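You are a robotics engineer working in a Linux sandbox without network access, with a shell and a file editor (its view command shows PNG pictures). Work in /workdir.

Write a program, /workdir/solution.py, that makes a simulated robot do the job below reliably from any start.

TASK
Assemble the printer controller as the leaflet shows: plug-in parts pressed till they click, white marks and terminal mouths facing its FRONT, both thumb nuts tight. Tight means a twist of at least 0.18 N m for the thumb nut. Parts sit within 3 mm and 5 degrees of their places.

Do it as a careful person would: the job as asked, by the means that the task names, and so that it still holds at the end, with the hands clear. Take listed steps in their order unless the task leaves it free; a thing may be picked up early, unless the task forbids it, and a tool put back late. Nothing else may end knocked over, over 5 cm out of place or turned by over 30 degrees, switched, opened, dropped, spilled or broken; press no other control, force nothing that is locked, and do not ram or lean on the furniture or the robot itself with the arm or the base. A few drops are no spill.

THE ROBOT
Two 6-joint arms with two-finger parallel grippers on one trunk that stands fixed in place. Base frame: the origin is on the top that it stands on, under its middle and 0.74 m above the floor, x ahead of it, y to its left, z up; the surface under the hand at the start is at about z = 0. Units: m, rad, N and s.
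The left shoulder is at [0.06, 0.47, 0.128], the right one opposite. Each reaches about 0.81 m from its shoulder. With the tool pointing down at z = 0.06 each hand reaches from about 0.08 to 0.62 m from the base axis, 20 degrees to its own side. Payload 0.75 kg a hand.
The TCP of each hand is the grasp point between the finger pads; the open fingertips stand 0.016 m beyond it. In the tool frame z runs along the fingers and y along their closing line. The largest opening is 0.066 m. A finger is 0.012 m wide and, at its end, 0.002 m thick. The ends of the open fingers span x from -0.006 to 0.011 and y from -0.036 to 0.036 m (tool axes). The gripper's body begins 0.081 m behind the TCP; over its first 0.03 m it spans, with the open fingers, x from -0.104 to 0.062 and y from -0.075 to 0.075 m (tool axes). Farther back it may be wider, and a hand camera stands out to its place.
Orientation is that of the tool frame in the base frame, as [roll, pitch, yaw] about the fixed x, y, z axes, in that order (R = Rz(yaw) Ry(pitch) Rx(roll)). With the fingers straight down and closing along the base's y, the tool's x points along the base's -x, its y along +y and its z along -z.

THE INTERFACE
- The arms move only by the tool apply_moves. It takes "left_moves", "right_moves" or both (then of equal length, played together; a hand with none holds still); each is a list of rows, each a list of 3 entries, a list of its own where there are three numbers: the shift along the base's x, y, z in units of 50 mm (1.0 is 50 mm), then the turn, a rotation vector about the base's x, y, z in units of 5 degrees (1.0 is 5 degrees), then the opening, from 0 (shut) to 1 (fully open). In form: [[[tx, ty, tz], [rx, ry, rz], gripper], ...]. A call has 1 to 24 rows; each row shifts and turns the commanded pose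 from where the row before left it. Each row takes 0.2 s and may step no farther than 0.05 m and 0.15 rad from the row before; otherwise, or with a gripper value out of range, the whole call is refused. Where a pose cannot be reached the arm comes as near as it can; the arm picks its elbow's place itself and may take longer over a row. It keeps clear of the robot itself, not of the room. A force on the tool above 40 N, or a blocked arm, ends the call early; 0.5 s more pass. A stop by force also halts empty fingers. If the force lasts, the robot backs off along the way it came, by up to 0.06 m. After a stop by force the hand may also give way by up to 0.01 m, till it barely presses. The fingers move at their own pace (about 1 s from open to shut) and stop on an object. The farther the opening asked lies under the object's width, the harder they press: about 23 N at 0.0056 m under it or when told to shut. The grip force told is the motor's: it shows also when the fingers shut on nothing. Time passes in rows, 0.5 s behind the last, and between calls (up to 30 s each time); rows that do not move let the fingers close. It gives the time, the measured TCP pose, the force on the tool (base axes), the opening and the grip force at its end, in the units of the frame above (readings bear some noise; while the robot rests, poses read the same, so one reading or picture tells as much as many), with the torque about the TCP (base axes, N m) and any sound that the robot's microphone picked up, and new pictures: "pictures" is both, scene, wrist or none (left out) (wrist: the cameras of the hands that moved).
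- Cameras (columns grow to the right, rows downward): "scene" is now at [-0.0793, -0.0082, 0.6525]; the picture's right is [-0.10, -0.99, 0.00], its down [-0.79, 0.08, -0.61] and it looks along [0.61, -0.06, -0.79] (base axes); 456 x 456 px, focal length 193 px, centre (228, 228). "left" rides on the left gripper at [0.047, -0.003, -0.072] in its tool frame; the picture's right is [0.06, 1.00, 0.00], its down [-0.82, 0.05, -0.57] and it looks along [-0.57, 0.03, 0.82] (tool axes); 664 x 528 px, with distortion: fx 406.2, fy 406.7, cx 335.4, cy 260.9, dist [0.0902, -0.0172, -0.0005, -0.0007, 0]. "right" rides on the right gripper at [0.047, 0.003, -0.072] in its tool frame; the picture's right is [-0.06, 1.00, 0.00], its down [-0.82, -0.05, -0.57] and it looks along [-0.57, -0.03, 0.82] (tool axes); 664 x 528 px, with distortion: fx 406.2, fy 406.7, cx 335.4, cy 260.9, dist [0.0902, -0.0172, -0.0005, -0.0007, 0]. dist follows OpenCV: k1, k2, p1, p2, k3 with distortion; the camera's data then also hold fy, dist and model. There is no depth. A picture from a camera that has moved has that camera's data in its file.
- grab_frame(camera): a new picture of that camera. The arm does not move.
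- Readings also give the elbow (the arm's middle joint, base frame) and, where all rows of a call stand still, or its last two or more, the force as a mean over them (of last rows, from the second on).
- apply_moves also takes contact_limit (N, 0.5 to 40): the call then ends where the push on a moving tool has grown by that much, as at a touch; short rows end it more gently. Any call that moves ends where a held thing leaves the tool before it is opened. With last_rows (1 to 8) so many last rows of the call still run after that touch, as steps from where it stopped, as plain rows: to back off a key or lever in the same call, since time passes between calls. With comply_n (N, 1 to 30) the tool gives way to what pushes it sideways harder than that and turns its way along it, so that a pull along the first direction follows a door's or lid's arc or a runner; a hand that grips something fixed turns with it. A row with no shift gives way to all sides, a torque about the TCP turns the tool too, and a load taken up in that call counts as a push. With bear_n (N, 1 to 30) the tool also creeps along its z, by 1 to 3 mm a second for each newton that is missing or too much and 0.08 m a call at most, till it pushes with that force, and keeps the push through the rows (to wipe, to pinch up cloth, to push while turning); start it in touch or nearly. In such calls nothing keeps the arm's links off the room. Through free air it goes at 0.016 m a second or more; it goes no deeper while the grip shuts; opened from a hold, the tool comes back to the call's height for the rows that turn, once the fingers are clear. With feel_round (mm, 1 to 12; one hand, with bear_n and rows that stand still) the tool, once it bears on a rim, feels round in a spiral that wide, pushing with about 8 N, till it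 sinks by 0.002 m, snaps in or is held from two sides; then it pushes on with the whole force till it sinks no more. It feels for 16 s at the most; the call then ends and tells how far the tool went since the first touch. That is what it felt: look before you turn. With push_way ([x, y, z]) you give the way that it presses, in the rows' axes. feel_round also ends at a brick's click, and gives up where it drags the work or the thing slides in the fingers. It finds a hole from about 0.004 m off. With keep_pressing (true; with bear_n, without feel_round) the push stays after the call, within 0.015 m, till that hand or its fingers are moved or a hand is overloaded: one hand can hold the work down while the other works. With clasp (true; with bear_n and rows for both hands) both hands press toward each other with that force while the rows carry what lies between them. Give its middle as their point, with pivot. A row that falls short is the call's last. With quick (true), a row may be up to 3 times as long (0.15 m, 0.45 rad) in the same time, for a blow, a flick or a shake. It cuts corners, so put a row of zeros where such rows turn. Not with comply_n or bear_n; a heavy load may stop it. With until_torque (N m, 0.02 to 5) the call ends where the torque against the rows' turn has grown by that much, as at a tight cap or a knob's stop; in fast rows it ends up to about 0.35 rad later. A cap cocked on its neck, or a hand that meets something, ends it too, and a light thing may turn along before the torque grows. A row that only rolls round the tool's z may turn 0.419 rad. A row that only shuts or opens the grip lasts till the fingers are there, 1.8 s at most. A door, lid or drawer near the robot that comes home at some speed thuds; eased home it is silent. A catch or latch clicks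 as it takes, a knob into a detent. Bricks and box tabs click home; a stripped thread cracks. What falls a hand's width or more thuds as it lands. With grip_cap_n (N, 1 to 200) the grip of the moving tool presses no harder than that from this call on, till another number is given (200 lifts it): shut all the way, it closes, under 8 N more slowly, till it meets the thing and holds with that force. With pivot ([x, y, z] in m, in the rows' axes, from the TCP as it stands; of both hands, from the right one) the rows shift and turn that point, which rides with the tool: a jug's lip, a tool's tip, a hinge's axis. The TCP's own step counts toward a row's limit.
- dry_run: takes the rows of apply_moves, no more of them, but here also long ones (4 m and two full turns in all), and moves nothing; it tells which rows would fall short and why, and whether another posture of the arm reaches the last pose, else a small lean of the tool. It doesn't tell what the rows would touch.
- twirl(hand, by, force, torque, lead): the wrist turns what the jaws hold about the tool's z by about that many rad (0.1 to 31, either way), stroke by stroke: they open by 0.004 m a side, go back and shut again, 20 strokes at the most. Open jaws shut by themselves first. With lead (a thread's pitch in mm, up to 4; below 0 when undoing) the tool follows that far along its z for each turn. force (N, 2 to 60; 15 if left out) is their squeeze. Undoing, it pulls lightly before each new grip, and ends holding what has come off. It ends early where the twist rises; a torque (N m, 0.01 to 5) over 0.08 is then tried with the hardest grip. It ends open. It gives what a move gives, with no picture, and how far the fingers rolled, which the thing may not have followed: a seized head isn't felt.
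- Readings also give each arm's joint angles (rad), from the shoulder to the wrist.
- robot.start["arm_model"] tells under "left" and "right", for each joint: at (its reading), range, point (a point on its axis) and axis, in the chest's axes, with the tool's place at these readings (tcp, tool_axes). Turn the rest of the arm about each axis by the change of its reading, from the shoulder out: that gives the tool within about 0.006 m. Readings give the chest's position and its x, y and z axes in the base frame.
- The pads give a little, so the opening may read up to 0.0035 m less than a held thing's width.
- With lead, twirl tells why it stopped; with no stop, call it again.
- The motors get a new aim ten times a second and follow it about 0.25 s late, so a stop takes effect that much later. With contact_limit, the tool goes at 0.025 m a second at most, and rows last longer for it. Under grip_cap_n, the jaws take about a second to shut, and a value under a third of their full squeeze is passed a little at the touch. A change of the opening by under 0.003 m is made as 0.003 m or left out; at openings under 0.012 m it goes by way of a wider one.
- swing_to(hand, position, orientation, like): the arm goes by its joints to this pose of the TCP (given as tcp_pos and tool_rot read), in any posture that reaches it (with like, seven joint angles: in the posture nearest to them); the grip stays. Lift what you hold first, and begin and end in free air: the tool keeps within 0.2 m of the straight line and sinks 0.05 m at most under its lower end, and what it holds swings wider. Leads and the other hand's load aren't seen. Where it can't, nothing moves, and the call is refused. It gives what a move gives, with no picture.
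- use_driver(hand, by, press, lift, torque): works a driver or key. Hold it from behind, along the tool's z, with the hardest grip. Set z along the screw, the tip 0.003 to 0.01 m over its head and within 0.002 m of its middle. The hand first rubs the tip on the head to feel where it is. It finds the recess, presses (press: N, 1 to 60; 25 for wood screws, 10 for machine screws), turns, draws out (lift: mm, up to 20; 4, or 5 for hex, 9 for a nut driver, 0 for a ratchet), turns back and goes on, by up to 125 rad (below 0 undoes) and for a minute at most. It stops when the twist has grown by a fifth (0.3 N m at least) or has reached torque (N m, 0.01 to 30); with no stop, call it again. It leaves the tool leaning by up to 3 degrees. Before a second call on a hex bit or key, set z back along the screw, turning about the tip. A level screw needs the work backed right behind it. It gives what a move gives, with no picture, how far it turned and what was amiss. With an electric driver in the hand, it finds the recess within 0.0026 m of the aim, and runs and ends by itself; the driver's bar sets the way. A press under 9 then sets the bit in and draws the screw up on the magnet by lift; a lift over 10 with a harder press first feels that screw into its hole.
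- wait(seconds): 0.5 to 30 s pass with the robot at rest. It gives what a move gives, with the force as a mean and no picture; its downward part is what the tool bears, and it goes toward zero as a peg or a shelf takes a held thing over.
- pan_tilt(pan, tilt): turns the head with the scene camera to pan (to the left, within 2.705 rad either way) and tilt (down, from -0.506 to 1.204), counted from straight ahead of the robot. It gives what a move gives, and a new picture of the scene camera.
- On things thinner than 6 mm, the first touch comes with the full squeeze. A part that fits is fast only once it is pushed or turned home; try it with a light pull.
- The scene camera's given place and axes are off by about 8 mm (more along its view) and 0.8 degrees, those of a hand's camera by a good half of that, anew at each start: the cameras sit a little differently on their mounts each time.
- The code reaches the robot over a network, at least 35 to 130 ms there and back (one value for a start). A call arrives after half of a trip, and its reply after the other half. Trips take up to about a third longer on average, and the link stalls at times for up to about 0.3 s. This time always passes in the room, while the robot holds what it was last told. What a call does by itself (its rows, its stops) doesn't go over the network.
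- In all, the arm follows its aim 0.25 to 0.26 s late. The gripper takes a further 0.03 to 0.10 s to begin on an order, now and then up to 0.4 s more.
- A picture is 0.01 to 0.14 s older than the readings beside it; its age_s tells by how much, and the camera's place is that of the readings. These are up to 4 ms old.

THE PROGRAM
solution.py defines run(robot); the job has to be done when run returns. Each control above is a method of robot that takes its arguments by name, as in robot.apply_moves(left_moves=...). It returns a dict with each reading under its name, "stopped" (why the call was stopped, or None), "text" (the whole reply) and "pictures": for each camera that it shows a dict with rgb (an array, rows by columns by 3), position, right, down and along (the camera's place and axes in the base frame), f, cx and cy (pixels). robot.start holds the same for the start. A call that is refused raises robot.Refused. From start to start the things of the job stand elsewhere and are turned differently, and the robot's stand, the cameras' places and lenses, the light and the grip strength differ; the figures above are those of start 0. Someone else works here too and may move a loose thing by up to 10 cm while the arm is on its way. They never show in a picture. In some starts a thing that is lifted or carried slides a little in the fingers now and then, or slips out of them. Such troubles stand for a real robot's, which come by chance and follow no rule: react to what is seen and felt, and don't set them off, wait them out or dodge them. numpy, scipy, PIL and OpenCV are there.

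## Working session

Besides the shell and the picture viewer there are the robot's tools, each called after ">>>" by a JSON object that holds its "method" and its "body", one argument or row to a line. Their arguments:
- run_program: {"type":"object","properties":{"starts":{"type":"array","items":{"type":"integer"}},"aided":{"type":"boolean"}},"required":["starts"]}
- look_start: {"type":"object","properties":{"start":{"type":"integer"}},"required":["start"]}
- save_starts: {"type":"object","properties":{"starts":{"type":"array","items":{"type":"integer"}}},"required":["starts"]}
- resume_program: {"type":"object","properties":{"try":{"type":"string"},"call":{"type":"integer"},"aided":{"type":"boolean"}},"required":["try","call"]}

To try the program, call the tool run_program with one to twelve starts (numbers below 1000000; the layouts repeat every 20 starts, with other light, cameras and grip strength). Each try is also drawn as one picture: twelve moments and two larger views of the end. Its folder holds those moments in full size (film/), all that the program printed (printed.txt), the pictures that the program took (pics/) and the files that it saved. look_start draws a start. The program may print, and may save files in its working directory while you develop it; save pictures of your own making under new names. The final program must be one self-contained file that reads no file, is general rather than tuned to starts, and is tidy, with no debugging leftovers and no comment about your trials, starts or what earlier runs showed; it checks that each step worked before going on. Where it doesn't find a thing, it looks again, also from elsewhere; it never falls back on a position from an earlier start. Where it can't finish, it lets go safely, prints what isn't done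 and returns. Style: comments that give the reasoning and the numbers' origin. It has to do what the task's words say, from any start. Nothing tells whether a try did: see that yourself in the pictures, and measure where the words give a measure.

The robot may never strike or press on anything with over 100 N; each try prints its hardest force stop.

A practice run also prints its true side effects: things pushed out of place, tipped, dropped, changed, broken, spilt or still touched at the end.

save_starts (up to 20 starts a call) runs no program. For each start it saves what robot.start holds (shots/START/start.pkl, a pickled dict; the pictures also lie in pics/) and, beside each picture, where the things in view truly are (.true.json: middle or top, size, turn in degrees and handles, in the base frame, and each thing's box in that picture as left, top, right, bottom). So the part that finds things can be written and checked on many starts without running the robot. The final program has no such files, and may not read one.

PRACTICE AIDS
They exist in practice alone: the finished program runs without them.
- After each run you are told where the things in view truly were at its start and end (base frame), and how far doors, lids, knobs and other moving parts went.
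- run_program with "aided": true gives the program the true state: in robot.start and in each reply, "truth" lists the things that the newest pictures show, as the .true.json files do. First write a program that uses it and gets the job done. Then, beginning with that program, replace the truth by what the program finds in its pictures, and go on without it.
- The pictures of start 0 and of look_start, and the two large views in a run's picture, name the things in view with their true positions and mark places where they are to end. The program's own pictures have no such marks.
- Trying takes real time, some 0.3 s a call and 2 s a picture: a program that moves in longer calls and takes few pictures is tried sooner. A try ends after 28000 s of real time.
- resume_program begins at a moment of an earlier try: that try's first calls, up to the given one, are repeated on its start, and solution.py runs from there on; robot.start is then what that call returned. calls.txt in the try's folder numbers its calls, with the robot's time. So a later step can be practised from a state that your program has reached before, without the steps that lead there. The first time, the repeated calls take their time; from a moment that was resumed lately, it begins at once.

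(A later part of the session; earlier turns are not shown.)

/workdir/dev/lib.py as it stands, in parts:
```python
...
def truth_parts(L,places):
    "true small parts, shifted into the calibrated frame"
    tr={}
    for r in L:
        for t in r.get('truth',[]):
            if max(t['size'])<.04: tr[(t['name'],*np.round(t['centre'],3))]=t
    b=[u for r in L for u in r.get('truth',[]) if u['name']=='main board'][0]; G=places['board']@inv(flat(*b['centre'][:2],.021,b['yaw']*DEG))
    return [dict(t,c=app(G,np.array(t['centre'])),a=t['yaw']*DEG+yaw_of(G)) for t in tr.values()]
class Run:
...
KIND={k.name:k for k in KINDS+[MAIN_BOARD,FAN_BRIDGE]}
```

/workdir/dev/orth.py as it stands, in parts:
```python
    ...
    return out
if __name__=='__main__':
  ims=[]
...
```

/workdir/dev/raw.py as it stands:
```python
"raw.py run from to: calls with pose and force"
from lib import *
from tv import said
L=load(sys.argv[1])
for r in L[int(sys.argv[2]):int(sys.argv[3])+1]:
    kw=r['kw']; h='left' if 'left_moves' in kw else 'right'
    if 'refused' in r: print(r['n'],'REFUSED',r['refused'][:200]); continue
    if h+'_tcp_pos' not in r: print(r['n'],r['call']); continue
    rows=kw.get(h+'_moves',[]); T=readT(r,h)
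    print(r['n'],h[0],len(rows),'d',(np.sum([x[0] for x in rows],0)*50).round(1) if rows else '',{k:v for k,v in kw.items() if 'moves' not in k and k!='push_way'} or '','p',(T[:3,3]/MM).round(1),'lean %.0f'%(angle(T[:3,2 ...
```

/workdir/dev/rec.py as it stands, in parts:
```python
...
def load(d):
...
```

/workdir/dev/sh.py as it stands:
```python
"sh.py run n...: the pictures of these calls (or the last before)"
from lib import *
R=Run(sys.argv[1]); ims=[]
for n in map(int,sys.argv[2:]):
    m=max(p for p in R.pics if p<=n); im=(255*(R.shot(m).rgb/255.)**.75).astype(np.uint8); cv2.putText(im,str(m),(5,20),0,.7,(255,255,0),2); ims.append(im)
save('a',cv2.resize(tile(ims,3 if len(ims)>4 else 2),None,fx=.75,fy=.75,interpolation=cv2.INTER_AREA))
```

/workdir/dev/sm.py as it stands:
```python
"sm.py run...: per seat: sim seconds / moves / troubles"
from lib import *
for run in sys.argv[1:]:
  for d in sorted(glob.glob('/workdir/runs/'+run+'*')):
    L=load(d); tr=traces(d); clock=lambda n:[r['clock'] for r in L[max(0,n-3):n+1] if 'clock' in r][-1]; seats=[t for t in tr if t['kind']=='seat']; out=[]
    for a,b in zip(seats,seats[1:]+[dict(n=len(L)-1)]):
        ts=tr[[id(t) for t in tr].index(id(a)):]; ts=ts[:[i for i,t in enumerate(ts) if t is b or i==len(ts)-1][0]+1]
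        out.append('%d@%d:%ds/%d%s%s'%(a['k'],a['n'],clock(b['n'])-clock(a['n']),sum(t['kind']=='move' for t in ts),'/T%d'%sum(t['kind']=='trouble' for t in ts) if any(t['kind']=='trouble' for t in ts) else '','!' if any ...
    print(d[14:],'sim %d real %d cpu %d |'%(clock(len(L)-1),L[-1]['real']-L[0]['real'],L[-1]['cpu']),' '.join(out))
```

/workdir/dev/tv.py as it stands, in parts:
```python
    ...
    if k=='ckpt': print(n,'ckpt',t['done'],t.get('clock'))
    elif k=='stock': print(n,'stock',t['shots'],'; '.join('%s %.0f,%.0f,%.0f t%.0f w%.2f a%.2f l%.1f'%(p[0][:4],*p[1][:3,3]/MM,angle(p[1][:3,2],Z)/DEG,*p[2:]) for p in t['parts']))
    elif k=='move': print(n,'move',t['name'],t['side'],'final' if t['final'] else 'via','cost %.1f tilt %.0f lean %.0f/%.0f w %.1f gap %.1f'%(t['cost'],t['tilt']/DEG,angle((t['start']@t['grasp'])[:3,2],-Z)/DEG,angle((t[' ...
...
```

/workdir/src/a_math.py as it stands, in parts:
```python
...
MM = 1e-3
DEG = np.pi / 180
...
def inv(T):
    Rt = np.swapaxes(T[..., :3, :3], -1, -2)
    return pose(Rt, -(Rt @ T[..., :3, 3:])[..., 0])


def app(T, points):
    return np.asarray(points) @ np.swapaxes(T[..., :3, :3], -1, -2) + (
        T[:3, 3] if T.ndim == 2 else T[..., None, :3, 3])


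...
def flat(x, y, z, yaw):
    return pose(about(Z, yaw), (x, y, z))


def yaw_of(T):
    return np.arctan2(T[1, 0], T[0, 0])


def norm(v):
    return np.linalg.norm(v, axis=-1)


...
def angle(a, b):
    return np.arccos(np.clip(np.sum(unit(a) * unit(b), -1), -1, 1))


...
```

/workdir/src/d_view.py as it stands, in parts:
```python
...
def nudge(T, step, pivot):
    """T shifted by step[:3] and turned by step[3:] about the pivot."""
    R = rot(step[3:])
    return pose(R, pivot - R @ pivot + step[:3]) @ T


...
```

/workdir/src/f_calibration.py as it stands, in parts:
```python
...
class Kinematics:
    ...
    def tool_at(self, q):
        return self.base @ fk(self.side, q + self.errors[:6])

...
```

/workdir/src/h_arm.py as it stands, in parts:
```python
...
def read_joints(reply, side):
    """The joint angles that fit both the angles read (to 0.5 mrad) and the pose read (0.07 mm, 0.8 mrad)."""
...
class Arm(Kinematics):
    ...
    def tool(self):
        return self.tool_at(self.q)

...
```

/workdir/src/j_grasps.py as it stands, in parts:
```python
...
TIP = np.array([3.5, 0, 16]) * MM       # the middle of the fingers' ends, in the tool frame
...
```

```bash
cd /workdir/dev && cat > ht.py <<'E'
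"ht.py run-prefix: held fits against the truth"
from lib import *
def frame(R):
    c=[u for r in R.L for u in r.get('truth',[]) if u['name']=='main board'][0]
    return R.places['board']@inv(flat(*c['centre'][:2],.021,c['yaw']*DEG))
def helds(R):
    out=[]; G=frame(R)
    for t in R.tr:
        if t['kind']=='move': mv=t; k=0
        if t['kind']=='gripped': H0=nudge(inv(mv['grasp']),t['slip']*[1,0,1,0,1,0],TIP); ng=t['n']
        if t['kind']=='held':
            r=R.L[t['n']]; h=mv['side']; tool=R.arms[h].tool_at(read_joints(r,h)); kind=KIND[mv['name']]
            pts=app(np.eye(4),kind.skin); mid=(pts.min(0)+pts.max(0))/2
            c=app(tool@H0,mid); tr=[u for u in r.get('truth',[]) if u['name'].split()[-1] in kind.name or 'module' in u['name'] and 'module' in kind.name]
            if not tr: continue
            u=min(tr,key=lambda u:norm(app(G,np.array(u['centre']))-c))
            out.append(dict(n=t['n'],k=k,ng=ng,kind=kind,tool=tool,H0=H0,T=t['T'],T0=t['T0'],mid=mid,c=app(inv(tool),app(G,np.array(u['centre']))),tilt=u['tilt'],yaw=u['yaw']+yaw_of(G)/DEG,agreed=t['agreed'],near=t['near'],count=t['count'],side=h,width=t['width'])); k+=1
    return out
if __name__=='__main__':
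  for d in sorted(glob.glob('/workdir/runs/'+sys.argv[1]+'*')):
    R=Run(d); last=None; line=''
    for e in helds(R):
        if sys.argv[2] not in e['kind'].name: continue
        if e['ng']!=last: print(line); line='%s %s@%d:'%(d[-2:],e['kind'].name[:4],e['ng']); last=e['ng']
        f=lambda H:'%.0f,%.0f,%.0f'%(*((e['c']-app(H,e['mid']))/MM)[[0,2]],e['tilt']-angle((e['tool']@H)[:3,2],Z)/DEG)
        line+=' [%s|%s]'%(f(e['H0']),f(e['T']))
    print(line.replace('-0','0'))
E
python ht.py 025 fuse | sed 's/-0/0/g' | cut -c1-200 | grep -v '^$' | head -100
```

```text
t1 red @411: [0,0,-2|0,0,1] [0,-1,-1|0,-1,-1]
t1 red @437: [0,-1,2|-5,5,40] [-1,0,1|-6,5,39] [0,-1,2|-5,5,40]
t1 red @507: [-1,0,0|-1,0,-1] [0,-1,0|0,-1,-3]
t1 red @539: [0,-1,0|1,-3,4] [1,0,0|0,1,-4] [0,0,0|-1,1,-5]
t1 red @576: [0,-1,-1|0,-2,-6] [-1,-1,0|0,-2,-5]
t1 red @606: [0,0,0|0,0,0] [0,0,-1|-2,-2,-18] [0,0,1|-2,-2,18]
t1 red @700: [-1,-1,5|0,-2,3] [0,-1,2|-4,-8,-33] [0,-1,-5|1,-2,15] [0,-1,-5|1,-2,15]
t1 red @758: [0,0,1|0,0,1] [0,0,1|0,0,-11] [0,0,1|-6,0,-12] [0,0,1|1,-1,4]
t1 red @800: [0,-1,0|0,-1,0] [-1,-2,1|-1,-2,0] [0,-2,0|0,-2,0]
t1 blue@845: [0,0,-2|0,-2,-2] [-1,0,-1|0,-2,0]
t1 blue@874: [-1,0,0|-1,-4,21] [-1,-1,0|-1,-5,19] [-1,-2,-1|-4,-2,16] [-1,-1,0|-5,-2,17] [-1,-2,0|-2,-3,14] [-1,-1,0|-2,-2,19] [-1,-1,0|-3,-4,13] [-1,-1,0|-6,1,17] [-1,-1,0|-16,1,8] [0,-1,0|-6,12,36] 
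t1 blue@1001: [-1,1,10|-1,-6,23] [-1,1,10|0,-6,23] [-1,0,10|0,-6,23]
t1 blue@1038: [-1,3,20|0,1,-5] [-1,3,18|0,2,-5]
t1 blue@1079: [0,1,0|-1,1,1] [1,0,0|-1,-4,-19] [1,1,0|-4,-2,21] [1,0,0|-4,-2,24]
t1 blue@1166: [0,0,-3|-4,7,31] [1,0,-3|-1,0,11]
t1 blue@1198: [0,0,1|0,0,0] [0,0,1|0,0,0]
t1 blue@1227: [0,1,1|0,1,1] [1,0,0|1,0,0] [1,0,0|-1,-4,-21] [1,1,0|-2,-4,20]
10 red @407: [-2,0,0|-6,8,-14] [-1,-1,0|-5,7,-12] [0,0,-1|0,0,0]
10 red @443: [0,-1,0|0,-1,1] [0,1,0|-1,1,0] [0,1,1|0,2,1] [1,1,1|-2,1,-40]
10 blue@505: [1,0,-4|1,0,-4] [-1,0,-3|-1,0,-3]
10 blue@532: [0,1,1|-2,-1,17] [1,0,1|-1,-2,11] [1,0,0|0,-7,9] [1,0,0|0,-12,9]
10 blue@604: [1,0,2|1,0,1] [-1,0,2|-1,0,1]
10 blue@635: [0,2,0|-1,1,0] [2,0,0|1,0,1] [2,1,0|0,-2,-15] [2,-1,1|1,-8,11]
10 blue@706: [1,-1,1|4,-5,-14] [-1,0,2|2,-5,-13]
10 blue@735: [-1,1,2|-1,1,1] [1,0,-2|1,0,0] [1,1,0|-2,0,-15] [1,1,2|-2,0,-10]
10 blue@804: [0,-1,-4|0,-1,-4] [0,-1,4|1,-1,3] [0,-1,3|1,-1,3]
13 red @411: [0,0,1|0,1,1] [1,0,-1|1,0,0] [1,0,0|0,-3,-15] [1,0,0|3,-10,11]
13 red @486: [0,0,-1|0,1,-4] [0,1,0|0,1,-3]
13 red @513: [0,-1,0|0,-1,0] [1,0,0|0,-2,-15] [0,0,0|-1,-3,13]
13 blue@663: [1,0,-2|1,0,-4] [1,0,-2|1,0,-4]
13 blue@700: [0,0,0|0,1,-1] [0,0,0|0,0,-9]
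13 blue@739: [0,0,0|0,0,1] [0,0,0|0,0,0]
13 blue@766: [0,-1,0|0,-1,-1] [2,1,-1|1,-1,-5] [0,0,0|-1,-2,-9]
13 blue@813: [0,-1,0|0,-1,0] [0,-2,0|0,-2,1]
13 blue@839: [-1,-1,0|0,0,0] [-1,0,0|-3,1,-15] [0,0,1|-3,1,17]
13 blue@915: [0,1,-3|-2,1,13] [-1,1,-3|-3,1,12] [0,1,-3|-1,-4,8] [0,0,-3|0,-5,14]
13 blue@1000: [0,0,0|1,0,-1] [1,0,-1|1,1,-1]
13 blue@1030: [-1,1,-2|1,-2,7]
13 blue@1070: [-1,1,0|0,1,0] [0,1,0|0,1,1]
13 blue@1096: [0,1,0|0,1,-1] [1,3,2|0,3,2] [1,3,1|-1,2,1]
t2 red @473: [1,1,-1|2,0,-5] [1,-1,0|2,-1,-5]
t2 red @502: [1,-2,1|1,-1,1] [1,-1,-1|-1,-3,-16] [2,-1,0|0,-3,16]
t2 red @579: [0,0,0|0,1,-4] [1,0,0|1,1,-3] [1,-1,0|1,1,-4]
t2 red @648: [-1,0,0|-1,0,0] [-1,0,0|-1,0,0]
t2 red @675: [1,-1,1|1,0,1] [1,1,0|1,1,1] [0,0,1|-1,-3,-41] [1,0,1|2,-9,42]
t2 red @766: [0,0,1|0,0,2] [-1,-1,0|0,-2,15] [1,0,0|2,-1,16]
t2 red @813: [2,1,0|1,0,-3] [1,1,0|0,1,-3]
t2 red @1989: [-1,0,-10|0,0,-10] [0,-1,-11|0,0,-11]
t2 red @2024: [0,-1,0|0,-1,-1] [1,0,0|0,0,0]
t2 blue@2069: [1,0,0|1,1,-2] [0,-1,0|0,0,-3]
t2 blue@2096: [0,0,1|-3,-1,19] [1,0,1|-2,0,19] [1,0,1|-5,4,18] [0,0,1|-9,9,14]
t2 blue@2410: [1,1,4|0,1,14] [1,0,3|0,2,0]
t2 blue@2439: [1,-1,0|-1,-7,26] [1,0,0|-1,-6,26] [1,0,0|-1,-6,22] [1,0,0|-2,-6,24]
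t8 red @748: [-1,1,0|-1,0,-3] [0,1,1|0,-1,6]
t8 red @779: [0,0,0|0,0,0] [0,0,1|-1,-1,-27] [0,0,0|-1,-6,27] [-1,0,0|-3,-16,28]
t8 red @877: [0,0,0|0,0,-2] [-1,1,0|0,1,-4]
t8 red @902: [0,0,0|-1,2,-4] [1,-1,0|0,1,4] [0,0,0|-1,2,4]
t8 blue@954: [-1,1,-4|-1,1,-3] [1,0,-5|1,1,-1]
t8 blue@981: [0,1,1|2,2,21] [1,1,1|0,-3,20] [1,0,1|1,-9,13] [2,1,1|1,-13,21]
t8 blue@1227: [2,0,2|-1,3,7] [0,-1,2|-3,2,7]
t8 blue@1268: [0,1,0|-2,-2,15] [0,1,0|-1,-2,14] [1,1,0|0,-4,11] [0,1,0|-3,1,9]
t8 blue@1489: [-1,1,1|-1,1,1] [1,0,1|1,0,0]
t8 blue@1517: [-1,1,0|-2,-2,18] [0,0,0|-1,-3,15] [0,1,1|0,-7,14] [1,0,1|0,-7,18]
```

```bash
cd /workdir/dev && cat > ht2.py <<'E'
from ht import *
import collections
S=collections.defaultdict(list)
for d in sorted(glob.glob('/workdir/runs/025*'))+['/workdir/runs/021_start6','/workdir/runs/022_start6']:
    try: R=Run(d); H=helds(R)
    except Exception as e: continue
    for e in H:
        f=lambda H:np.r_[((e['c']-app(H,e['mid']))/MM),e['tilt']-angle((e['tool']@H)[:3,2],Z)/DEG]
        a,b=f(e['H0']),f(e['T']); S[e['kind'].name].append(np.r_[a,b])
        if norm(a[[0,2]])>2.8 or abs(a[3])>6: print(d[-6:],e['kind'].name[:8],e['ng'],e['n'],e['k'],'grasp',a.round(),'fit',b.round(),'a %.2f near %.2f w %.1f'%(e['agreed'],e['near'],e['width']/MM))
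for k,v in S.items():
    v=abs(np.array(v)); print(k,len(v),'med',np.median(v,0).round(1),'p90',np.percentile(v,90,0).round(1))
E
python ht2.py | cut -c1-170
```

```text
start1 blue fus 1001 1004 0 grasp [-1.  0.  1. 10.] fit [-1.  1. -6. 23.] a 0.90 near 0.69 w 4.3
start1 blue fus 1001 1007 1 grasp [-1. -0.  1. 10.] fit [-0. -0. -6. 23.] a 0.87 near 0.87 w 4.3
start1 blue fus 1001 1011 2 grasp [-1. -1.  0. 10.] fit [-0. -0. -6. 23.] a 0.85 near 0.85 w 4.3
start1 blue fus 1038 1041 0 grasp [-1.  1.  3. 20.] fit [-0.  1.  1. -5.] a 0.91 near 0.30 w 4.3
start1 blue fus 1038 1049 1 grasp [-1.  0.  3. 18.] fit [-0.  0.  2. -5.] a 0.88 near 0.88 w 4.3
start1 pillar 2148 2151 0 grasp [  -0.    1.   -0. -179.] fit [   0.    1.    0. -178.] a 0.71 near 0.71 w 12.8
start1 pillar 2148 2153 1 grasp [  -1.    0.   -1. -180.] fit [  -1.    0.   -1. -179.] a 0.59 near 0.59 w 12.8
start1 pillar 2148 2163 2 grasp [  -1.    1.   -1. -176.] fit [  -1.    1.   -1. -178.] a 0.62 near 0.62 w 12.8
start1 pillar 2200 2203 0 grasp [  -1.   -1.   -1. -178.] fit [  -0.   -1.   -1. -178.] a 0.79 near 0.79 w 12.8
start1 pillar 2200 2205 1 grasp [  -0.    0.   -1. -178.] fit [  -0.    0.   -1. -178.] a 0.82 near 0.82 w 12.8
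start1 pillar 2200 2207 2 grasp [  -1.    0.   -1. -179.] fit [  -1.   -0.   -1. -179.] a 0.85 near 0.85 w 12.8
tart10 main boa 113 118 1 grasp [ 1.  0.  5. -0.] fit [ 0.  0.  1. -0.] a 0.66 near 0.37 w 35.3
tart10 main boa 113 125 2 grasp [ 1.  1.  4. -0.] fit [ 0.  1.  0. -0.] a 0.66 near 0.66 w 35.3
tart10 terminal 969 975 1 grasp [ 1.  0.  3. -0.] fit [ -1.   0.   0. -15.] a 0.71 near 0.55 w 16.7
tart10 terminal 1350 1374 2 grasp [ 0.  0. -5. -0.] fit [ 0. -0. -1.  2.] a 0.75 near 0.47 w 11.8
tart10 terminal 1406 1429 2 grasp [-0.  1. -4. -1.] fit [-0.  0. -1. -2.] a 0.74 near 0.50 w 11.8
tart10 terminal 1485 1511 2 grasp [ -1.   0.  -1. -10.] fit [-0.  0. -2.  3.] a 0.86 near 0.70 w 11.8
tart10 terminal 1542 1566 2 grasp [-1. -0. -4. -1.] fit [-0. -0. -1.  2.] a 0.83 near 0.71 w 11.8
tart10 terminal 1767 1770 0 grasp [97. -6. 31. -1.] fit [97. -6. 31. -1.] a 0.81 near 0.81 w 11.8
tart10 terminal 1767 1772 1 grasp [72.  0. 63. -1.] fit [72.  0. 63. -2.] a 0.59 near 0.59 w 11.8
tart10 terminal 1767 1776 2 grasp [71.  0. 12. -2.] fit [70.  1. 16. -1.] a 0.62 near 0.41 w 11.8
tart10 terminal 1767 1782 3 grasp [73. -1.  9. -1.] fit [72. -1. 12. -1.] a 0.62 near 0.62 w 11.8
tart10 terminal 1823 1839 2 grasp [0. 1. 3. 1.] fit [ 1.  1.  1. -2.] a 0.90 near 0.74 w 16.7
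tart10 pillar 1946 1949 0 grasp [  -1.    0.   -0. -180.] fit [  -1.    0.    0. -179.] a 0.79 near 0.79 w 12.7
tart10 pillar 1946 1951 1 grasp [  -1.    1.   -1. -180.] fit [  -1.    1.   -1. -178.] a 0.67 near 0.67 w 12.7
tart10 pillar 1946 1954 2 grasp [  -1.    0.   -1. -177.] fit [  -1.    1.   -1. -178.] a 0.54 near 0.44 w 12.7
tart10 thumb nu 2657 2660 0 grasp [367. 188.  -9.  -1.] fit [367. 188.  -9.  -1.] a 0.58 near 0.58 w 24.8
tart13 blue fus 1096 1102 1 grasp [ 1. -1.  3.  2.] fit [-0. -1.  3.  2.] a 0.46 near 0.46 w 17.9
tart13 blue fus 1096 1104 2 grasp [ 1. -0.  3.  1.] fit [-1. -0.  2.  1.] a 0.88 near 0.88 w 17.9
tart13 network  1171 1181 2 grasp [ 1. -1.  3.  2.] fit [ 1. -1.  1.  3.] a 0.76 near 0.76 w 19.0
tart13 network  1171 1186 3 grasp [1. 0. 3. 2.] fit [1. 0. 1. 3.] a 0.78 near 0.78 w 19.0
tart13 terminal 1429 1437 1 grasp [-43.  -1.  59.  -1.] fit [-44.  -2.  59.  -1.] a 0.68 near 0.68 w 12.2
tart13 terminal 1429 1440 2 grasp [-36.  -1.   5.  -0.] fit [-37.  -1.   7.  -2.] a 0.76 near 0.63 w 12.2
tart13 terminal 1429 1449 3 grasp [-35.   1.   3.  -1.] fit [-36.   1.   4.  -2.] a 0.83 near 0.83 w 12.2
tart13 pillar 1769 1772 0 grasp [  -0.    1.    1. -178.] fit [  -5.    0.   -1. -161.] a 0.63 near 0.48 w 12.9
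tart13 pillar 1769 1775 1 grasp [   0.   -1.    1. -144.] fit [  -4.   -1.   -0. -162.] a 0.64 near 0.64 w 12.9
tart13 pillar 1769 1777 2 grasp [   0.   -1.    0. -144.] fit [  -4.   -1.   -1. -163.] a 0.63 near 0.63 w 12.9
tart13 pillar 1812 1815 0 grasp [  -0.    1.   -1. -178.] fit [   0.    1.   -1. -178.] a 0.59 near 0.59 w 12.9
tart13 pillar 1812 1818 1 grasp [   1.    0.   -1. -178.] fit [   2.   -0.   -0. -178.] a 0.55 near 0.55 w 12.9
tart13 pillar 1812 1821 2 grasp [   1.   -0.   -2. -180.] fit [   2.   -0.   -1. -179.] a 0.51 near 0.51 w 12.9
start2 red fuse 1989 1992 0 grasp [ -1.  -0.  -0. -10.] fit [ -0.  -0.   0. -10.] a 0.42 near 0.42 w 18.3
start2 red fuse 1989 1994 1 grasp [ -0.   1.  -1. -11.] fit [ -0.   0.  -0. -11.] a 0.50 near 0.50 w 18.3
start2 terminal 2787 2805 3 grasp [  -7. -394.  210.   -5.] fit [  -7. -394.  211.   -7.] a 0.87 near 0.75 w 11.9
start2 terminal 2787 2824 4 grasp [-0. -0. -9.  3.] fit [-0. -0. -0. -2.] a 0.84 near 0.02 w 11.9
start2 pillar 3027 3030 0 grasp [  -1.    1.    0. -180.] fit [  -1.    1.    0. -179.] a 0.75 near 0.75 w 12.8
start2 pillar 3027 3035 1 grasp [  -0.    1.   -0. -178.] fit [  -0.    1.   -0. -178.] a 0.82 near 0.82 w 12.8
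start2 pillar 3027 3040 2 grasp [  -0.    0.   -0. -180.] fit [  -0.    0.   -0. -180.] a 0.81 near 0.81 w 12.8
start2 pillar 3078 3081 0 grasp [   1.    1.   -0. -180.] fit [  -1.    0.   -7. -165.] a 0.70 near 0.58 w 12.8
start2 pillar 3078 3085 1 grasp [  -2.   -1.   -0. -152.] fit [  -4.   -1.   -7. -165.] a 0.69 near 0.69 w 12.8
start2 pillar 3078 3089 2 grasp [  -1.   -1.   -1. -150.] fit [  -3.   -1.   -7. -165.] a 0.69 near 0.69 w 12.8
start2 thumb nu 3175 3178 0 grasp [ -7. -61.  46.  -0.] fit [ -7. -61.  46.  -0.] a 0.51 near 0.51 w 24.4
start8 main boa 109 144 3 grasp [-1.  0. -7. 25.] fit [-0.  0.  0. -0.] a 0.61 near 0.20 w 35.7
start8 motor dr 609 612 0 grasp [-0.  1. -3.  1.] fit [  2.   1.  -0. -10.] a 0.76 near 0.52 w 23.9
start8 motor dr 609 614 1 grasp [-0. -0. -4.  1.] fit [  1.   0.  -1. -10.] a 0.78 near 0.78 w 23.9
start8 motor dr 609 622 2 grasp [-1.  0. -4.  1.] fit [  1.   0.  -0. -10.] a 0.88 near 0.88 w 23.9
start8 terminal 1742 1745 0 grasp [ 97. -80.  57.  89.] fit [ 98. -80.  58.  89.] a 0.78 near 0.78 w 12.0
start8 terminal 1742 1748 1 grasp [140. 187.  97.  85.] fit [140. 187.  99.  84.] a 0.85 near 0.67 w 12.0
start8 terminal 1742 1752 2 grasp [139. 195.  44.  88.] fit [140. 195.  46.  90.] a 0.84 near 0.84 w 12.0
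start8 pillar 2198 2201 0 grasp [  -1.   -1.    0. -180.] fit [  -0.   -1.    0. -180.] a 0.76 near 0.76 w 12.8
start8 pillar 2198 2206 1 grasp [   0.   -0.   -0. -172.] fit [   0.   -0.    0. -172.] a 0.61 near 0.61 w 12.8
start8 pillar 2198 2208 2 grasp [  -0.   -1.   -1. -180.] fit [   1.   -1.   -4. -174.] a 0.69 near 0.55 w 12.8
start8 pillar 2198 2217 3 grasp [  -0.   -1.   -0. -176.] fit [   1.   -1.   -4. -174.] a 0.66 near 0.66 w 12.8
start8 pillar 2257 2260 0 grasp [   0.   -0.    0. -178.] fit [   0.   -0.    1. -178.] a 0.67 near 0.67 w 12.8
start8 pillar 2257 2271 1 grasp [  -1.    1.   -1. -168.] fit [  -3.    1.    1. -138.] a 0.50 near 0.37 w 12.8
start8 pillar 2296 2299 0 grasp [   0.    1.   -1. -180.] fit [   0.    1.   -0. -180.] a 0.70 near 0.70 w 12.8
start8 pillar 2296 2301 1 grasp [  -1.    0.   -0. -177.] fit [  -1.    0.   -0. -178.] a 0.67 near 0.67 w 12.8
start8 pillar 2296 2308 2 grasp [  -2.    0.   -0. -180.] fit [  -1.    0.    0. -180.] a 0.60 near 0.60 w 12.8
start6 pillar 66 69 0 grasp [  -0.    1.    1. -179.] fit [  -0.    0.    1. -178.] a 0.73 near 0.73 w 12.6
start6 pillar 66 72 1 grasp [  -1.   -0.   -0. -174.] fit [  -1.   -1.   -0. -173.] a 0.68 near 0.68 w 12.6
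start6 pillar 66 78 2 grasp [  -1.    0.    0. -178.] fit [  -1.    0.    0. -179.] a 0.66 near 0.66 w 12.6
start6 pillar 116 119 0 grasp [   1.   -1.   -1. -178.] fit [   1.   -1.   -1. -178.] a 0.57 near 0.57 w 12.6
start6 pillar 116 122 1 grasp [  -1.    0.   -1. -174.] fit [  -1.    0.   -1. -174.] a 0.81 near 0.81 w 12.6
start6 pillar 116 128 2 grasp [  -1.   -0.   -2. -180.] fit [  -0.   -1.   -2. -180.] a 0.81 near 0.81 w 12.6
main board 22 med [0.6 0.3 0.4 0.3 0.4 0.2 0.7 0.3] p90 [1.  0.6 4.  0.5 0.9 0.6 1.2 0.6]
motor driver 106 med [0.6 0.5 0.5 0.5 0.6 0.5 0.4 0.6] p90 [1.4 1.4 1.5 1.1 1.5 1.6 0.9 1.5]
red fuse 76 med [0.4 0.4 0.5 0.4 0.7 0.5 1.3 3.9] p90 [ 1.1  1.1  1.1  1.7  2.7  1.2  5.  27.8]
blue fuse 109 med [0.7 0.4 0.5 0.6 0.8 0.5 1.6 9.3] p90 [ 1.3  1.2  1.4  3.5  3.9  1.4  7.  21. ]
network module 19 med [0.5 0.3 0.7 0.9 0.7 0.5 0.4 2.6] p90 [1.2 1.6 2.3 2.3 1.  1.7 1.1 3.2]
terminal block 171 med [0.6 0.5 0.6 0.6 0.7 0.5 0.8 1.2] p90 [ 1.5  1.4  2.6  1.9  1.5  1.4  4.2 12.7]
pillar 36 med [  0.6   0.6   0.6 178.2   0.8   0.6   0.6 178. ] p90 [  1.1   0.9   1.3 179.8   3.4   1.1   4.3 179.6]
fan bridge 15 med [0.4 0.2 0.4 0.3 0.4 0.3 0.6 0.4] p90 [1.  0.7 0.8 0.7 1.  0.7 1.3 0.6]
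thumb nut 15 med [0.7 0.4 0.7 0.3 0.9 0.4 0.7 0.3] p90 [ 5.  37.4  5.9  0.7  4.8 37.5  6.1  0.8]
```

```bash
cd /workdir/dev && cat > tt.py <<'E'
"tt.py run name from to: truth of a kind of part in the chassis's frame (mm from the board's top middle)"
from lib import *
def rel(L,name,lo,hi):
    last=None; ch=None
    for r in L[:hi+1]:
        for u in r.get('truth',[]):
            if 'chassis' in u['name']: ch=u
        if r['n']<lo: continue
        s=[]
        for u in r.get('truth',[]):
            if name in u['name']:
                C=flat(*ch['centre'][:2],.025,ch['yaw']*DEG); p=app(inv(C),np.array(u['centre']))/MM
                if (abs(p[:2])<[125,90]).all() or os.environ.get('ALL'): s.append('(%.0f %.0f %.0f) foot %.0f yaw %.0f tilt %.0f'%(*p,u['foot_top_z'][0]/MM-25,(u['yaw']-ch['yaw']+180)%360-180,u['tilt']))
        if s and s!=last: print(r['n'],' ; '.join(s),'| ch %.0f %.0f %.0f'%(ch['centre'][0]/MM,ch['centre'][1]/MM,ch['yaw'])); last=s
if __name__=='__main__': rel(load(sys.argv[1]),sys.argv[2],int(sys.argv[3]),int(sys.argv[4]))
E
python tt.py 025_start1 fuse 606 700; python raw.py 025_start1 636 643;  python raw.py 025_start1 655 661; python sh.py 025_start1 629 633 649 651 668 693
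```

```text
610 (4 -83 39) foot 29 yaw 151 tilt 38 | ch 346 0 -90
611 (46 1 74) foot 64 yaw -180 tilt 1 | ch 346 0 -90
612 (46 1 73) foot 64 yaw -180 tilt 0 | ch 346 0 -90
613 (41 -2 20) foot 10 yaw -179 tilt 19 | ch 346 0 -90
614 (43 -2 21) foot 11 yaw -179 tilt 19 | ch 346 0 -90
615 (44 -2 22) foot 12 yaw -180 tilt 19 | ch 346 0 -90
617 (44 -3 21) foot 11 yaw -180 tilt 19 | ch 346 0 -90
619 (46 -2 17) foot 7 yaw -180 tilt 18 | ch 346 0 -90
621 (48 -1 15) foot 5 yaw 179 tilt 15 | ch 346 0 -90
622 (48 -1 16) foot 6 yaw 179 tilt 17 | ch 346 0 -90
623 (46 4 16) foot 2 yaw 177 tilt 36 | ch 346 0 -90
624 (46 5 16) foot 2 yaw 177 tilt 39 | ch 346 0 -90
638 (46 4 15) foot 2 yaw 178 tilt 38 | ch 346 0 -90
639 (45 4 15) foot 2 yaw 179 tilt 37 | ch 346 0 -90
640 (45 3 15) foot 2 yaw 179 tilt 37 | ch 347 0 -90
641 (47 3 15) foot 2 yaw 179 tilt 38 | ch 347 1 -90
642 (46 3 17) foot 4 yaw 178 tilt 38 | ch 347 0 -90
643 (46 4 16) foot 2 yaw 179 tilt 44 | ch 347 0 -90
644 (47 4 16) foot 2 yaw 179 tilt 44 | ch 347 0 -90
645 (46 4 16) foot 2 yaw -180 tilt 44 | ch 347 0 -90
656 (47 3 16) foot 2 yaw 178 tilt 42 | ch 347 0 -90
657 (46 4 15) foot 2 yaw 179 tilt 41 | ch 347 1 -90
658 (45 4 15) foot 2 yaw 179 tilt 41 | ch 347 1 -90
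659 (46 4 15) foot 2 yaw 179 tilt 41 | ch 347 1 -90
660 (47 1 17) foot 4 yaw 179 tilt 42 | ch 347 1 -90
661 (47 0 14) foot 2 yaw 179 tilt 26 | ch 347 1 -90
662 (48 0 15) foot 2 yaw 179 tilt 25 | ch 347 1 -90
663 (48 0 15) foot 2 yaw 179 tilt 26 | ch 347 1 -90
700 (48 -1 15) foot 2 yaw 177 tilt 27 | ch 347 1 -90
636 r 4 d [  0.4  -0.6 -15.5]  p [350.2 -48.5  60.3] lean 1 F [-2 -2  2] w 12.8 
637 r 3 d [ 0.5 -0.9 -1.1]  p [350.3 -49.4  56.1] lean 1 F [3 6 3] w 12.8 
638 r 1 d [0. 0. 0.]  p [350.  -49.4  54.3] lean 1 F [ 7 11  6] w 4.3 
639 r 12 d [0. 0. 0.] {'bear_n': 28} p [349.9 -48.6  54. ] lean 0 F [ -6 -10  31] w 4.5 
640 r 12 d [0. 0. 0.] {'bear_n': 28} p [350.1 -48.3  54. ] lean 1 F [-6 -8 30] w 4.5 
641 r 5 d [0. 0. 0.] {'bear_n': 2} p [349.4 -49.4  53.9] lean 0 F [-7 -9  4] w 4.3 
642 r 2 d [0.8 1.2 9.2]  p [348.9 -49.9  56.4] lean 1 F [-5 -8 -2] w 4.3 
643 r 1 d [0. 0. 0.]  p [349.3 -50.   56.4] lean 1 F [ 0 -1  1] w 8.8 
655 r 5 d [ -0.9  -0.  -10.2]  p [351.2 -50.5  51.3] lean 2 F [0 1 3] w 12.6 
656 r 1 d [0. 0. 0.]  p [351.  -50.1  51.1] lean 2 F [1 0 4] w 4.3 
657 r 12 d [0. 0. 0.] {'bear_n': 28} p [352.1 -48.5  50.6] lean 1 F [-5 -8 30] w 4.3 
658 r 12 d [0. 0. 0.] {'bear_n': 28} p [352.3 -48.2  50.5] lean 1 F [-6 -8 30] w 4.3 
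659 r 5 d [0. 0. 0.] {'bear_n': 2} p [351.4 -49.   50.6] lean 1 F [-4 -6  3] w 4.3 
660 r 2 d [0.8 1.2 9.3]  p [349.4 -49.6  52.5] lean 2 F [1 1 2] w 4.3 
661 r 1 d [0. 0. 0.]  p [349.9 -49.5  52.3] lean 1 F [2 2 2] w 8.8 
```

View /workdir/pics/a.png

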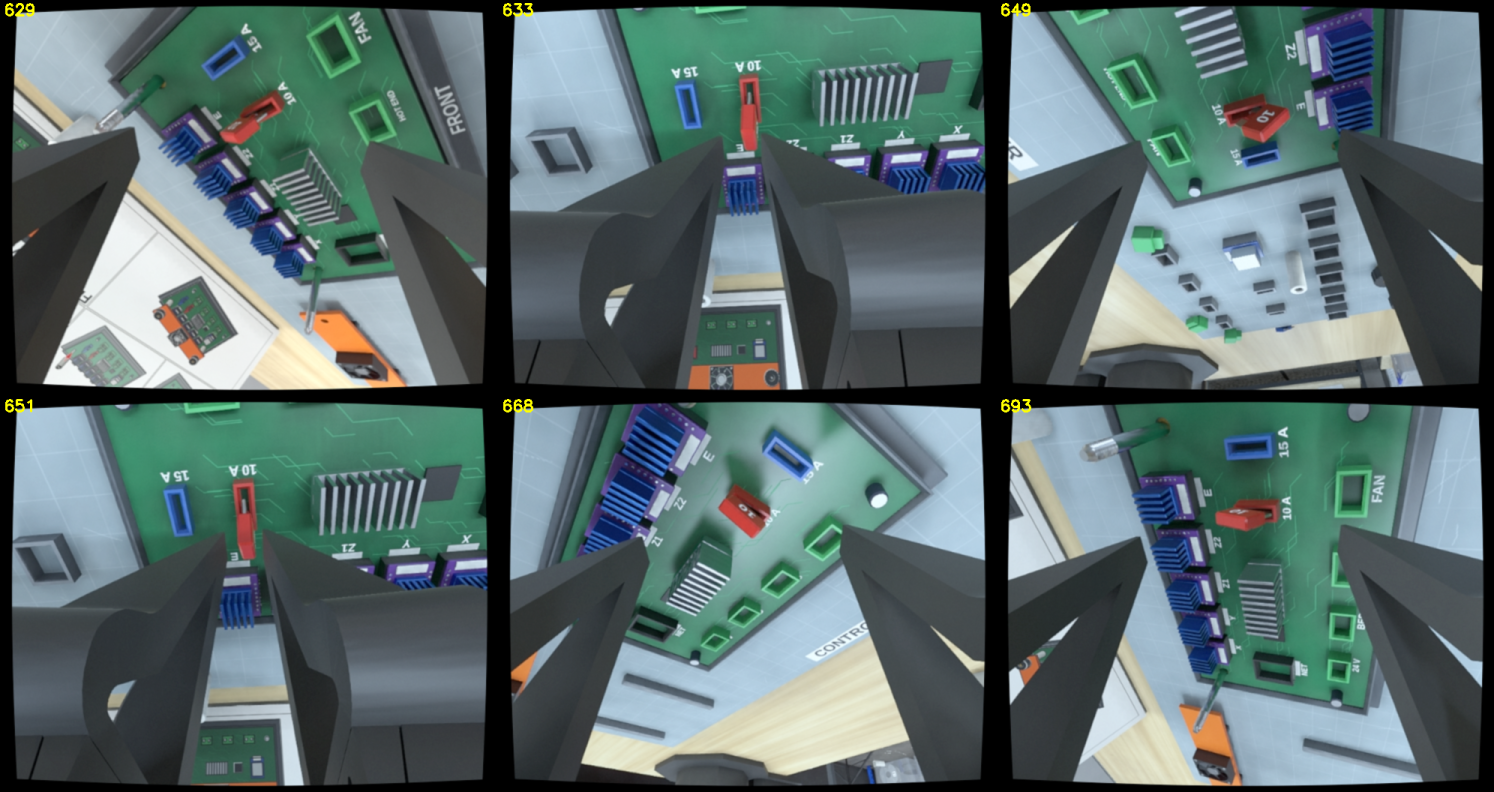

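```bash
cd /workdir/dev && python sm.py 025_start13 | cut -c1-600; python tv.py 025_start13 1940 2130 | cut -c1-170 | grep -v " held \[-\?0\.. -\?0\.. -\?0\.. | -\?[012] -\?[012] -\?[012]\]" | head -50; python tt.py 025_start13 nut 1990 2060 | head -40; python raw.py 025_start13 1998 2028
```

```text
025_start13 sim 4645 real 7068 cpu 291 | 0@101:87s/1 1@145:106s/1 2@194:107s/1 3@249:82s/1 4@295:83s/1 5@343:108s/1 6@395:517s/7/T1 7@648:1107s/13/T7! 8@1150:125s/1 9@1208:160s/2 10@1287:159s/2 11@1378:186s/2 12@1472:612s/8/T3 13@1754:89s/1 14@1800:86s/1 15@1847:88s/1 16@1899:338s/2 17@2100:311s/2
1998 tight False ('left', np.float64(-1.9217)) ('more', np.float64(0.1711)) ('torque', array([-0.12,  0.23,  0.15]))
2013 tight False ('left', np.float64(-2.0928)) ('more', np.float64(0.1926)) ('torque', array([ 0.11, -0.05,  0.03]))
2028 tight False ('left', np.float64(-2.2854)) ('more', np.float64(0.1961)) ('torque', array([ 0.2 , -0.17,  0.05]))
2042 tight False ('left', np.float64(-2.4815)) ('more', np.float64(0.1956)) ('torque', array([ 0.2 , -0.14,  0.05]))
2057 tight False ('left', np.float64(-2.677)) ('more', np.float64(0.199)) ('torque', array([ 0.01,  0.06, -0.02]))
2077 result [-0.7 -0.5 0.0 | -2 1 1] a 0.69
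2077 move thumb nut right final cost 0.3 tilt 2 lean 2/0 w 25.7 gap 3.5 tip [-3  0  3] y [0 1 0] z [ 0.  0. -1.]
2079 before [-0.1 0.2 0.1 | 0 0 -0] a 0.69 n 255 
2088 gripped 25.1 of 25.7 [0.5 0.8 0.3]
2088 on the stud [-0.4 -0.6 0.2 | -1 1 1] stops so far: 1, the hardest at 40 N
2091 tight True ('left', np.float64(0.958)) ('more', np.float64(0.0348)) ('torque', array([ 0.13, -0.22, -0.03]))
2099 result [-0.3 -0.5 -1.2 | -2 0 0] a 0.68
2100 ckpt 16 4334.1
2100 seat 17 thumb nut
2106 stock 3 thum 419,-308,9 t0 w0.73 a0.67 l0.4
2106 move thumb nut right via cost 2.4 tilt 0 lean 0/0 w 25.7 gap 3.5 tip [-3  0  3] y [0 1 0] z [ 0.  0. -1.]
2108 before [0.4 -0.1 0.2 | -0 0 -0] a 0.67 n 236 
2115 gripped 24.3 of 25.7 [-0.2  0.8  0.9]
1998 r 8 d [0. 0. 0.] {'until_torque': 0.25} p [ 300.5 -105.9   83.9] lean 3 F [ 1 -1  5] w 23.6 
1999 r 2 d [ 2.1  0.7 10.1]  p [ 300.5 -106.    84. ] lean 3 F [ 1  2 -9] w 23.6 
2000 r 1 d [0. 0. 0.]  p [ 301.3 -105.2   84.9] lean 3 F [-1 -1 -6] w 35.7 
2001 r 2 d [-1.7  3.8 -1.2]  p [ 298.5 -101.7   86.4] lean 3 F [ 0 -1 -4] w 35.7 
2002 r 2 d [-0.5 -0.1 -1. ]  p [ 298.5 -101.2   86.7] lean 3 F [ 0  0 -2] w 35.7 
2003 r 2 d [-0.5 -0.4 -1.3]  p [ 297.9 -100.8   87.2] lean 3 F [-2 -3 -3] w 35.7 
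2004 r 2 d [-0.3 -0.8 -1.7]  p [ 297.7 -101.3   87.8] lean 3 F [-4 -7 -1] w 35.7 
2005 r 7 d [ 0.  0. -0.]  p [297.4 -99.8  90.6] lean 1 F [-5 -8 -1] w 35.7 
2006 r 2 d [-1.9  3.5 -0.9]  p [296.  -97.3  88.7] lean 1 F [-6 -9 -1] w 35.7 
2007 r 2 d [ 2.3 -3.8 -3.6]  p [ 297.7 -100.8   86.2] lean 2 F [-4 -6  0] w 35.7 
2008 r 2 d [ 0.2 -0.7 -0.9]  p [ 299.5 -101.7   85.9] lean 2 F [-4 -7  1] w 35.7 
2009 r 2 d [-0.5 -0.3 -0.6]  p [ 299.8 -101.8   85.9] lean 2 F [-4 -7  0] w 35.7 
2010 r 1 d [0. 0. 0.]  p [ 298.8 -101.2   85.8] lean 2 F [-4 -7  0] w 24.3 
2011 r 2 d [-0.7  0.3 -4.5]  p [ 298.8 -101.1   85.8] lean 2 F [-2 -4  8] w 24.3 
2012 r 24 d [0. 0. 0.] {'until_torque': 0.25} p [ 313.1 -108.5   85.6] lean 3 F [-1 -3  1] w 0.0 |: 1, the hardest at 40 N stopped in row 11 (right hand): the force on
2013 r 8 d [0. 0. 0.] {'until_torque': 0.25} p [ 313.3 -109.    85.6] lean 3 F [ 0 -3  1] w 0.0 |: 1, the hardest at 40 N
2014 r 2 d [ 2.1  2.3 10.4]  p [ 313.3 -108.8   85.8] lean 3 F [ 0 -1 -6] w 0.0 |: 1, the hardest at 40 N
2015 r 1 d [0. 0. 0.]  p [ 312.  -107.5   86.3] lean 3 F [ 0  1 -4] w 36.1 |: 1, the hardest at 40 N
2016 r 2 d [-11.4   4.1  -1.4]  p [ 301.6 -102.3   86.4] lean 3 F [ 0  0 -4] w 36.1 |: 1, the hardest at 40 N
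2017 r 2 d [-3.5  0.8 -2.5]  p [ 299.1 -101.    86.8] lean 3 F [ 1  1 -2] w 36.1 |: 1, the hardest at 40 N
2018 r 2 d [-0.7 -0.6 -2.5]  p [ 299.1 -101.    86.9] lean 3 F [4 6 0] w 36.1 |: 1, the hardest at 40 N
2019 r 2 d [-0.7 -0.4 -1.3]  p [ 298.3 -100.7   87. ] lean 3 F [ 1  1 -1] w 36.1 |: 1, the hardest at 40 N
2020 r 5 d [0. 0. 0.]  p [ 295.  -101.2   86.9] lean 2 F [-2 -4 -2] w 36.1 |: 1, the hardest at 40 N
2021 r 2 d [-0.3 -0.4 -0.7]  p [ 294.5 -101.8   88.6] lean 2 F [-5 -8  0] w 36.1 |: 1, the hardest at 40 N
2022 r 2 d [ 3.4  0.5 -1. ]  p [ 297.3 -102.4   87.1] lean 2 F [-6 -9  0] w 36.1 |: 1, the hardest at 40 N
2023 r 2 d [ 0.   0.6 -1.2]  p [ 297.7 -101.9   86.7] lean 2 F [-5 -8  0] w 36.1 |: 1, the hardest at 40 N
2024 r 2 d [ 0.2 -0.2 -1.3]  p [ 299.1 -101.4   86.8] lean 2 F [-3 -5  2] w 36.1 |: 1, the hardest at 40 N
2025 r 1 d [0. 0. 0.]  p [ 298.5 -100.5   86.7] lean 2 F [-2 -2  3] w 24.3 |: 1, the hardest at 40 N
2026 r 2 d [-0.   0.8 -3.6]  p [ 298.5 -100.4   86.7] lean 2 F [-2 -3 11] w 24.3 |: 1, the hardest at 40 N
2027 r 24 d [0. 0. 0.] {'until_torque': 0.25} p [ 313.2 -102.8   86.1] lean 2 F [-1  0  0] w 0.0 |: 1, the hardest at 40 N stopped in row 8 (right hand): the held thin
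2028 r 8 d [0. 0. 0.] {'until_torque': 0.25} p [ 314.1 -103.5   86.1] lean 3 F [-3 -4 -1] w 0.0 |: 1, the hardest at 40 N
```

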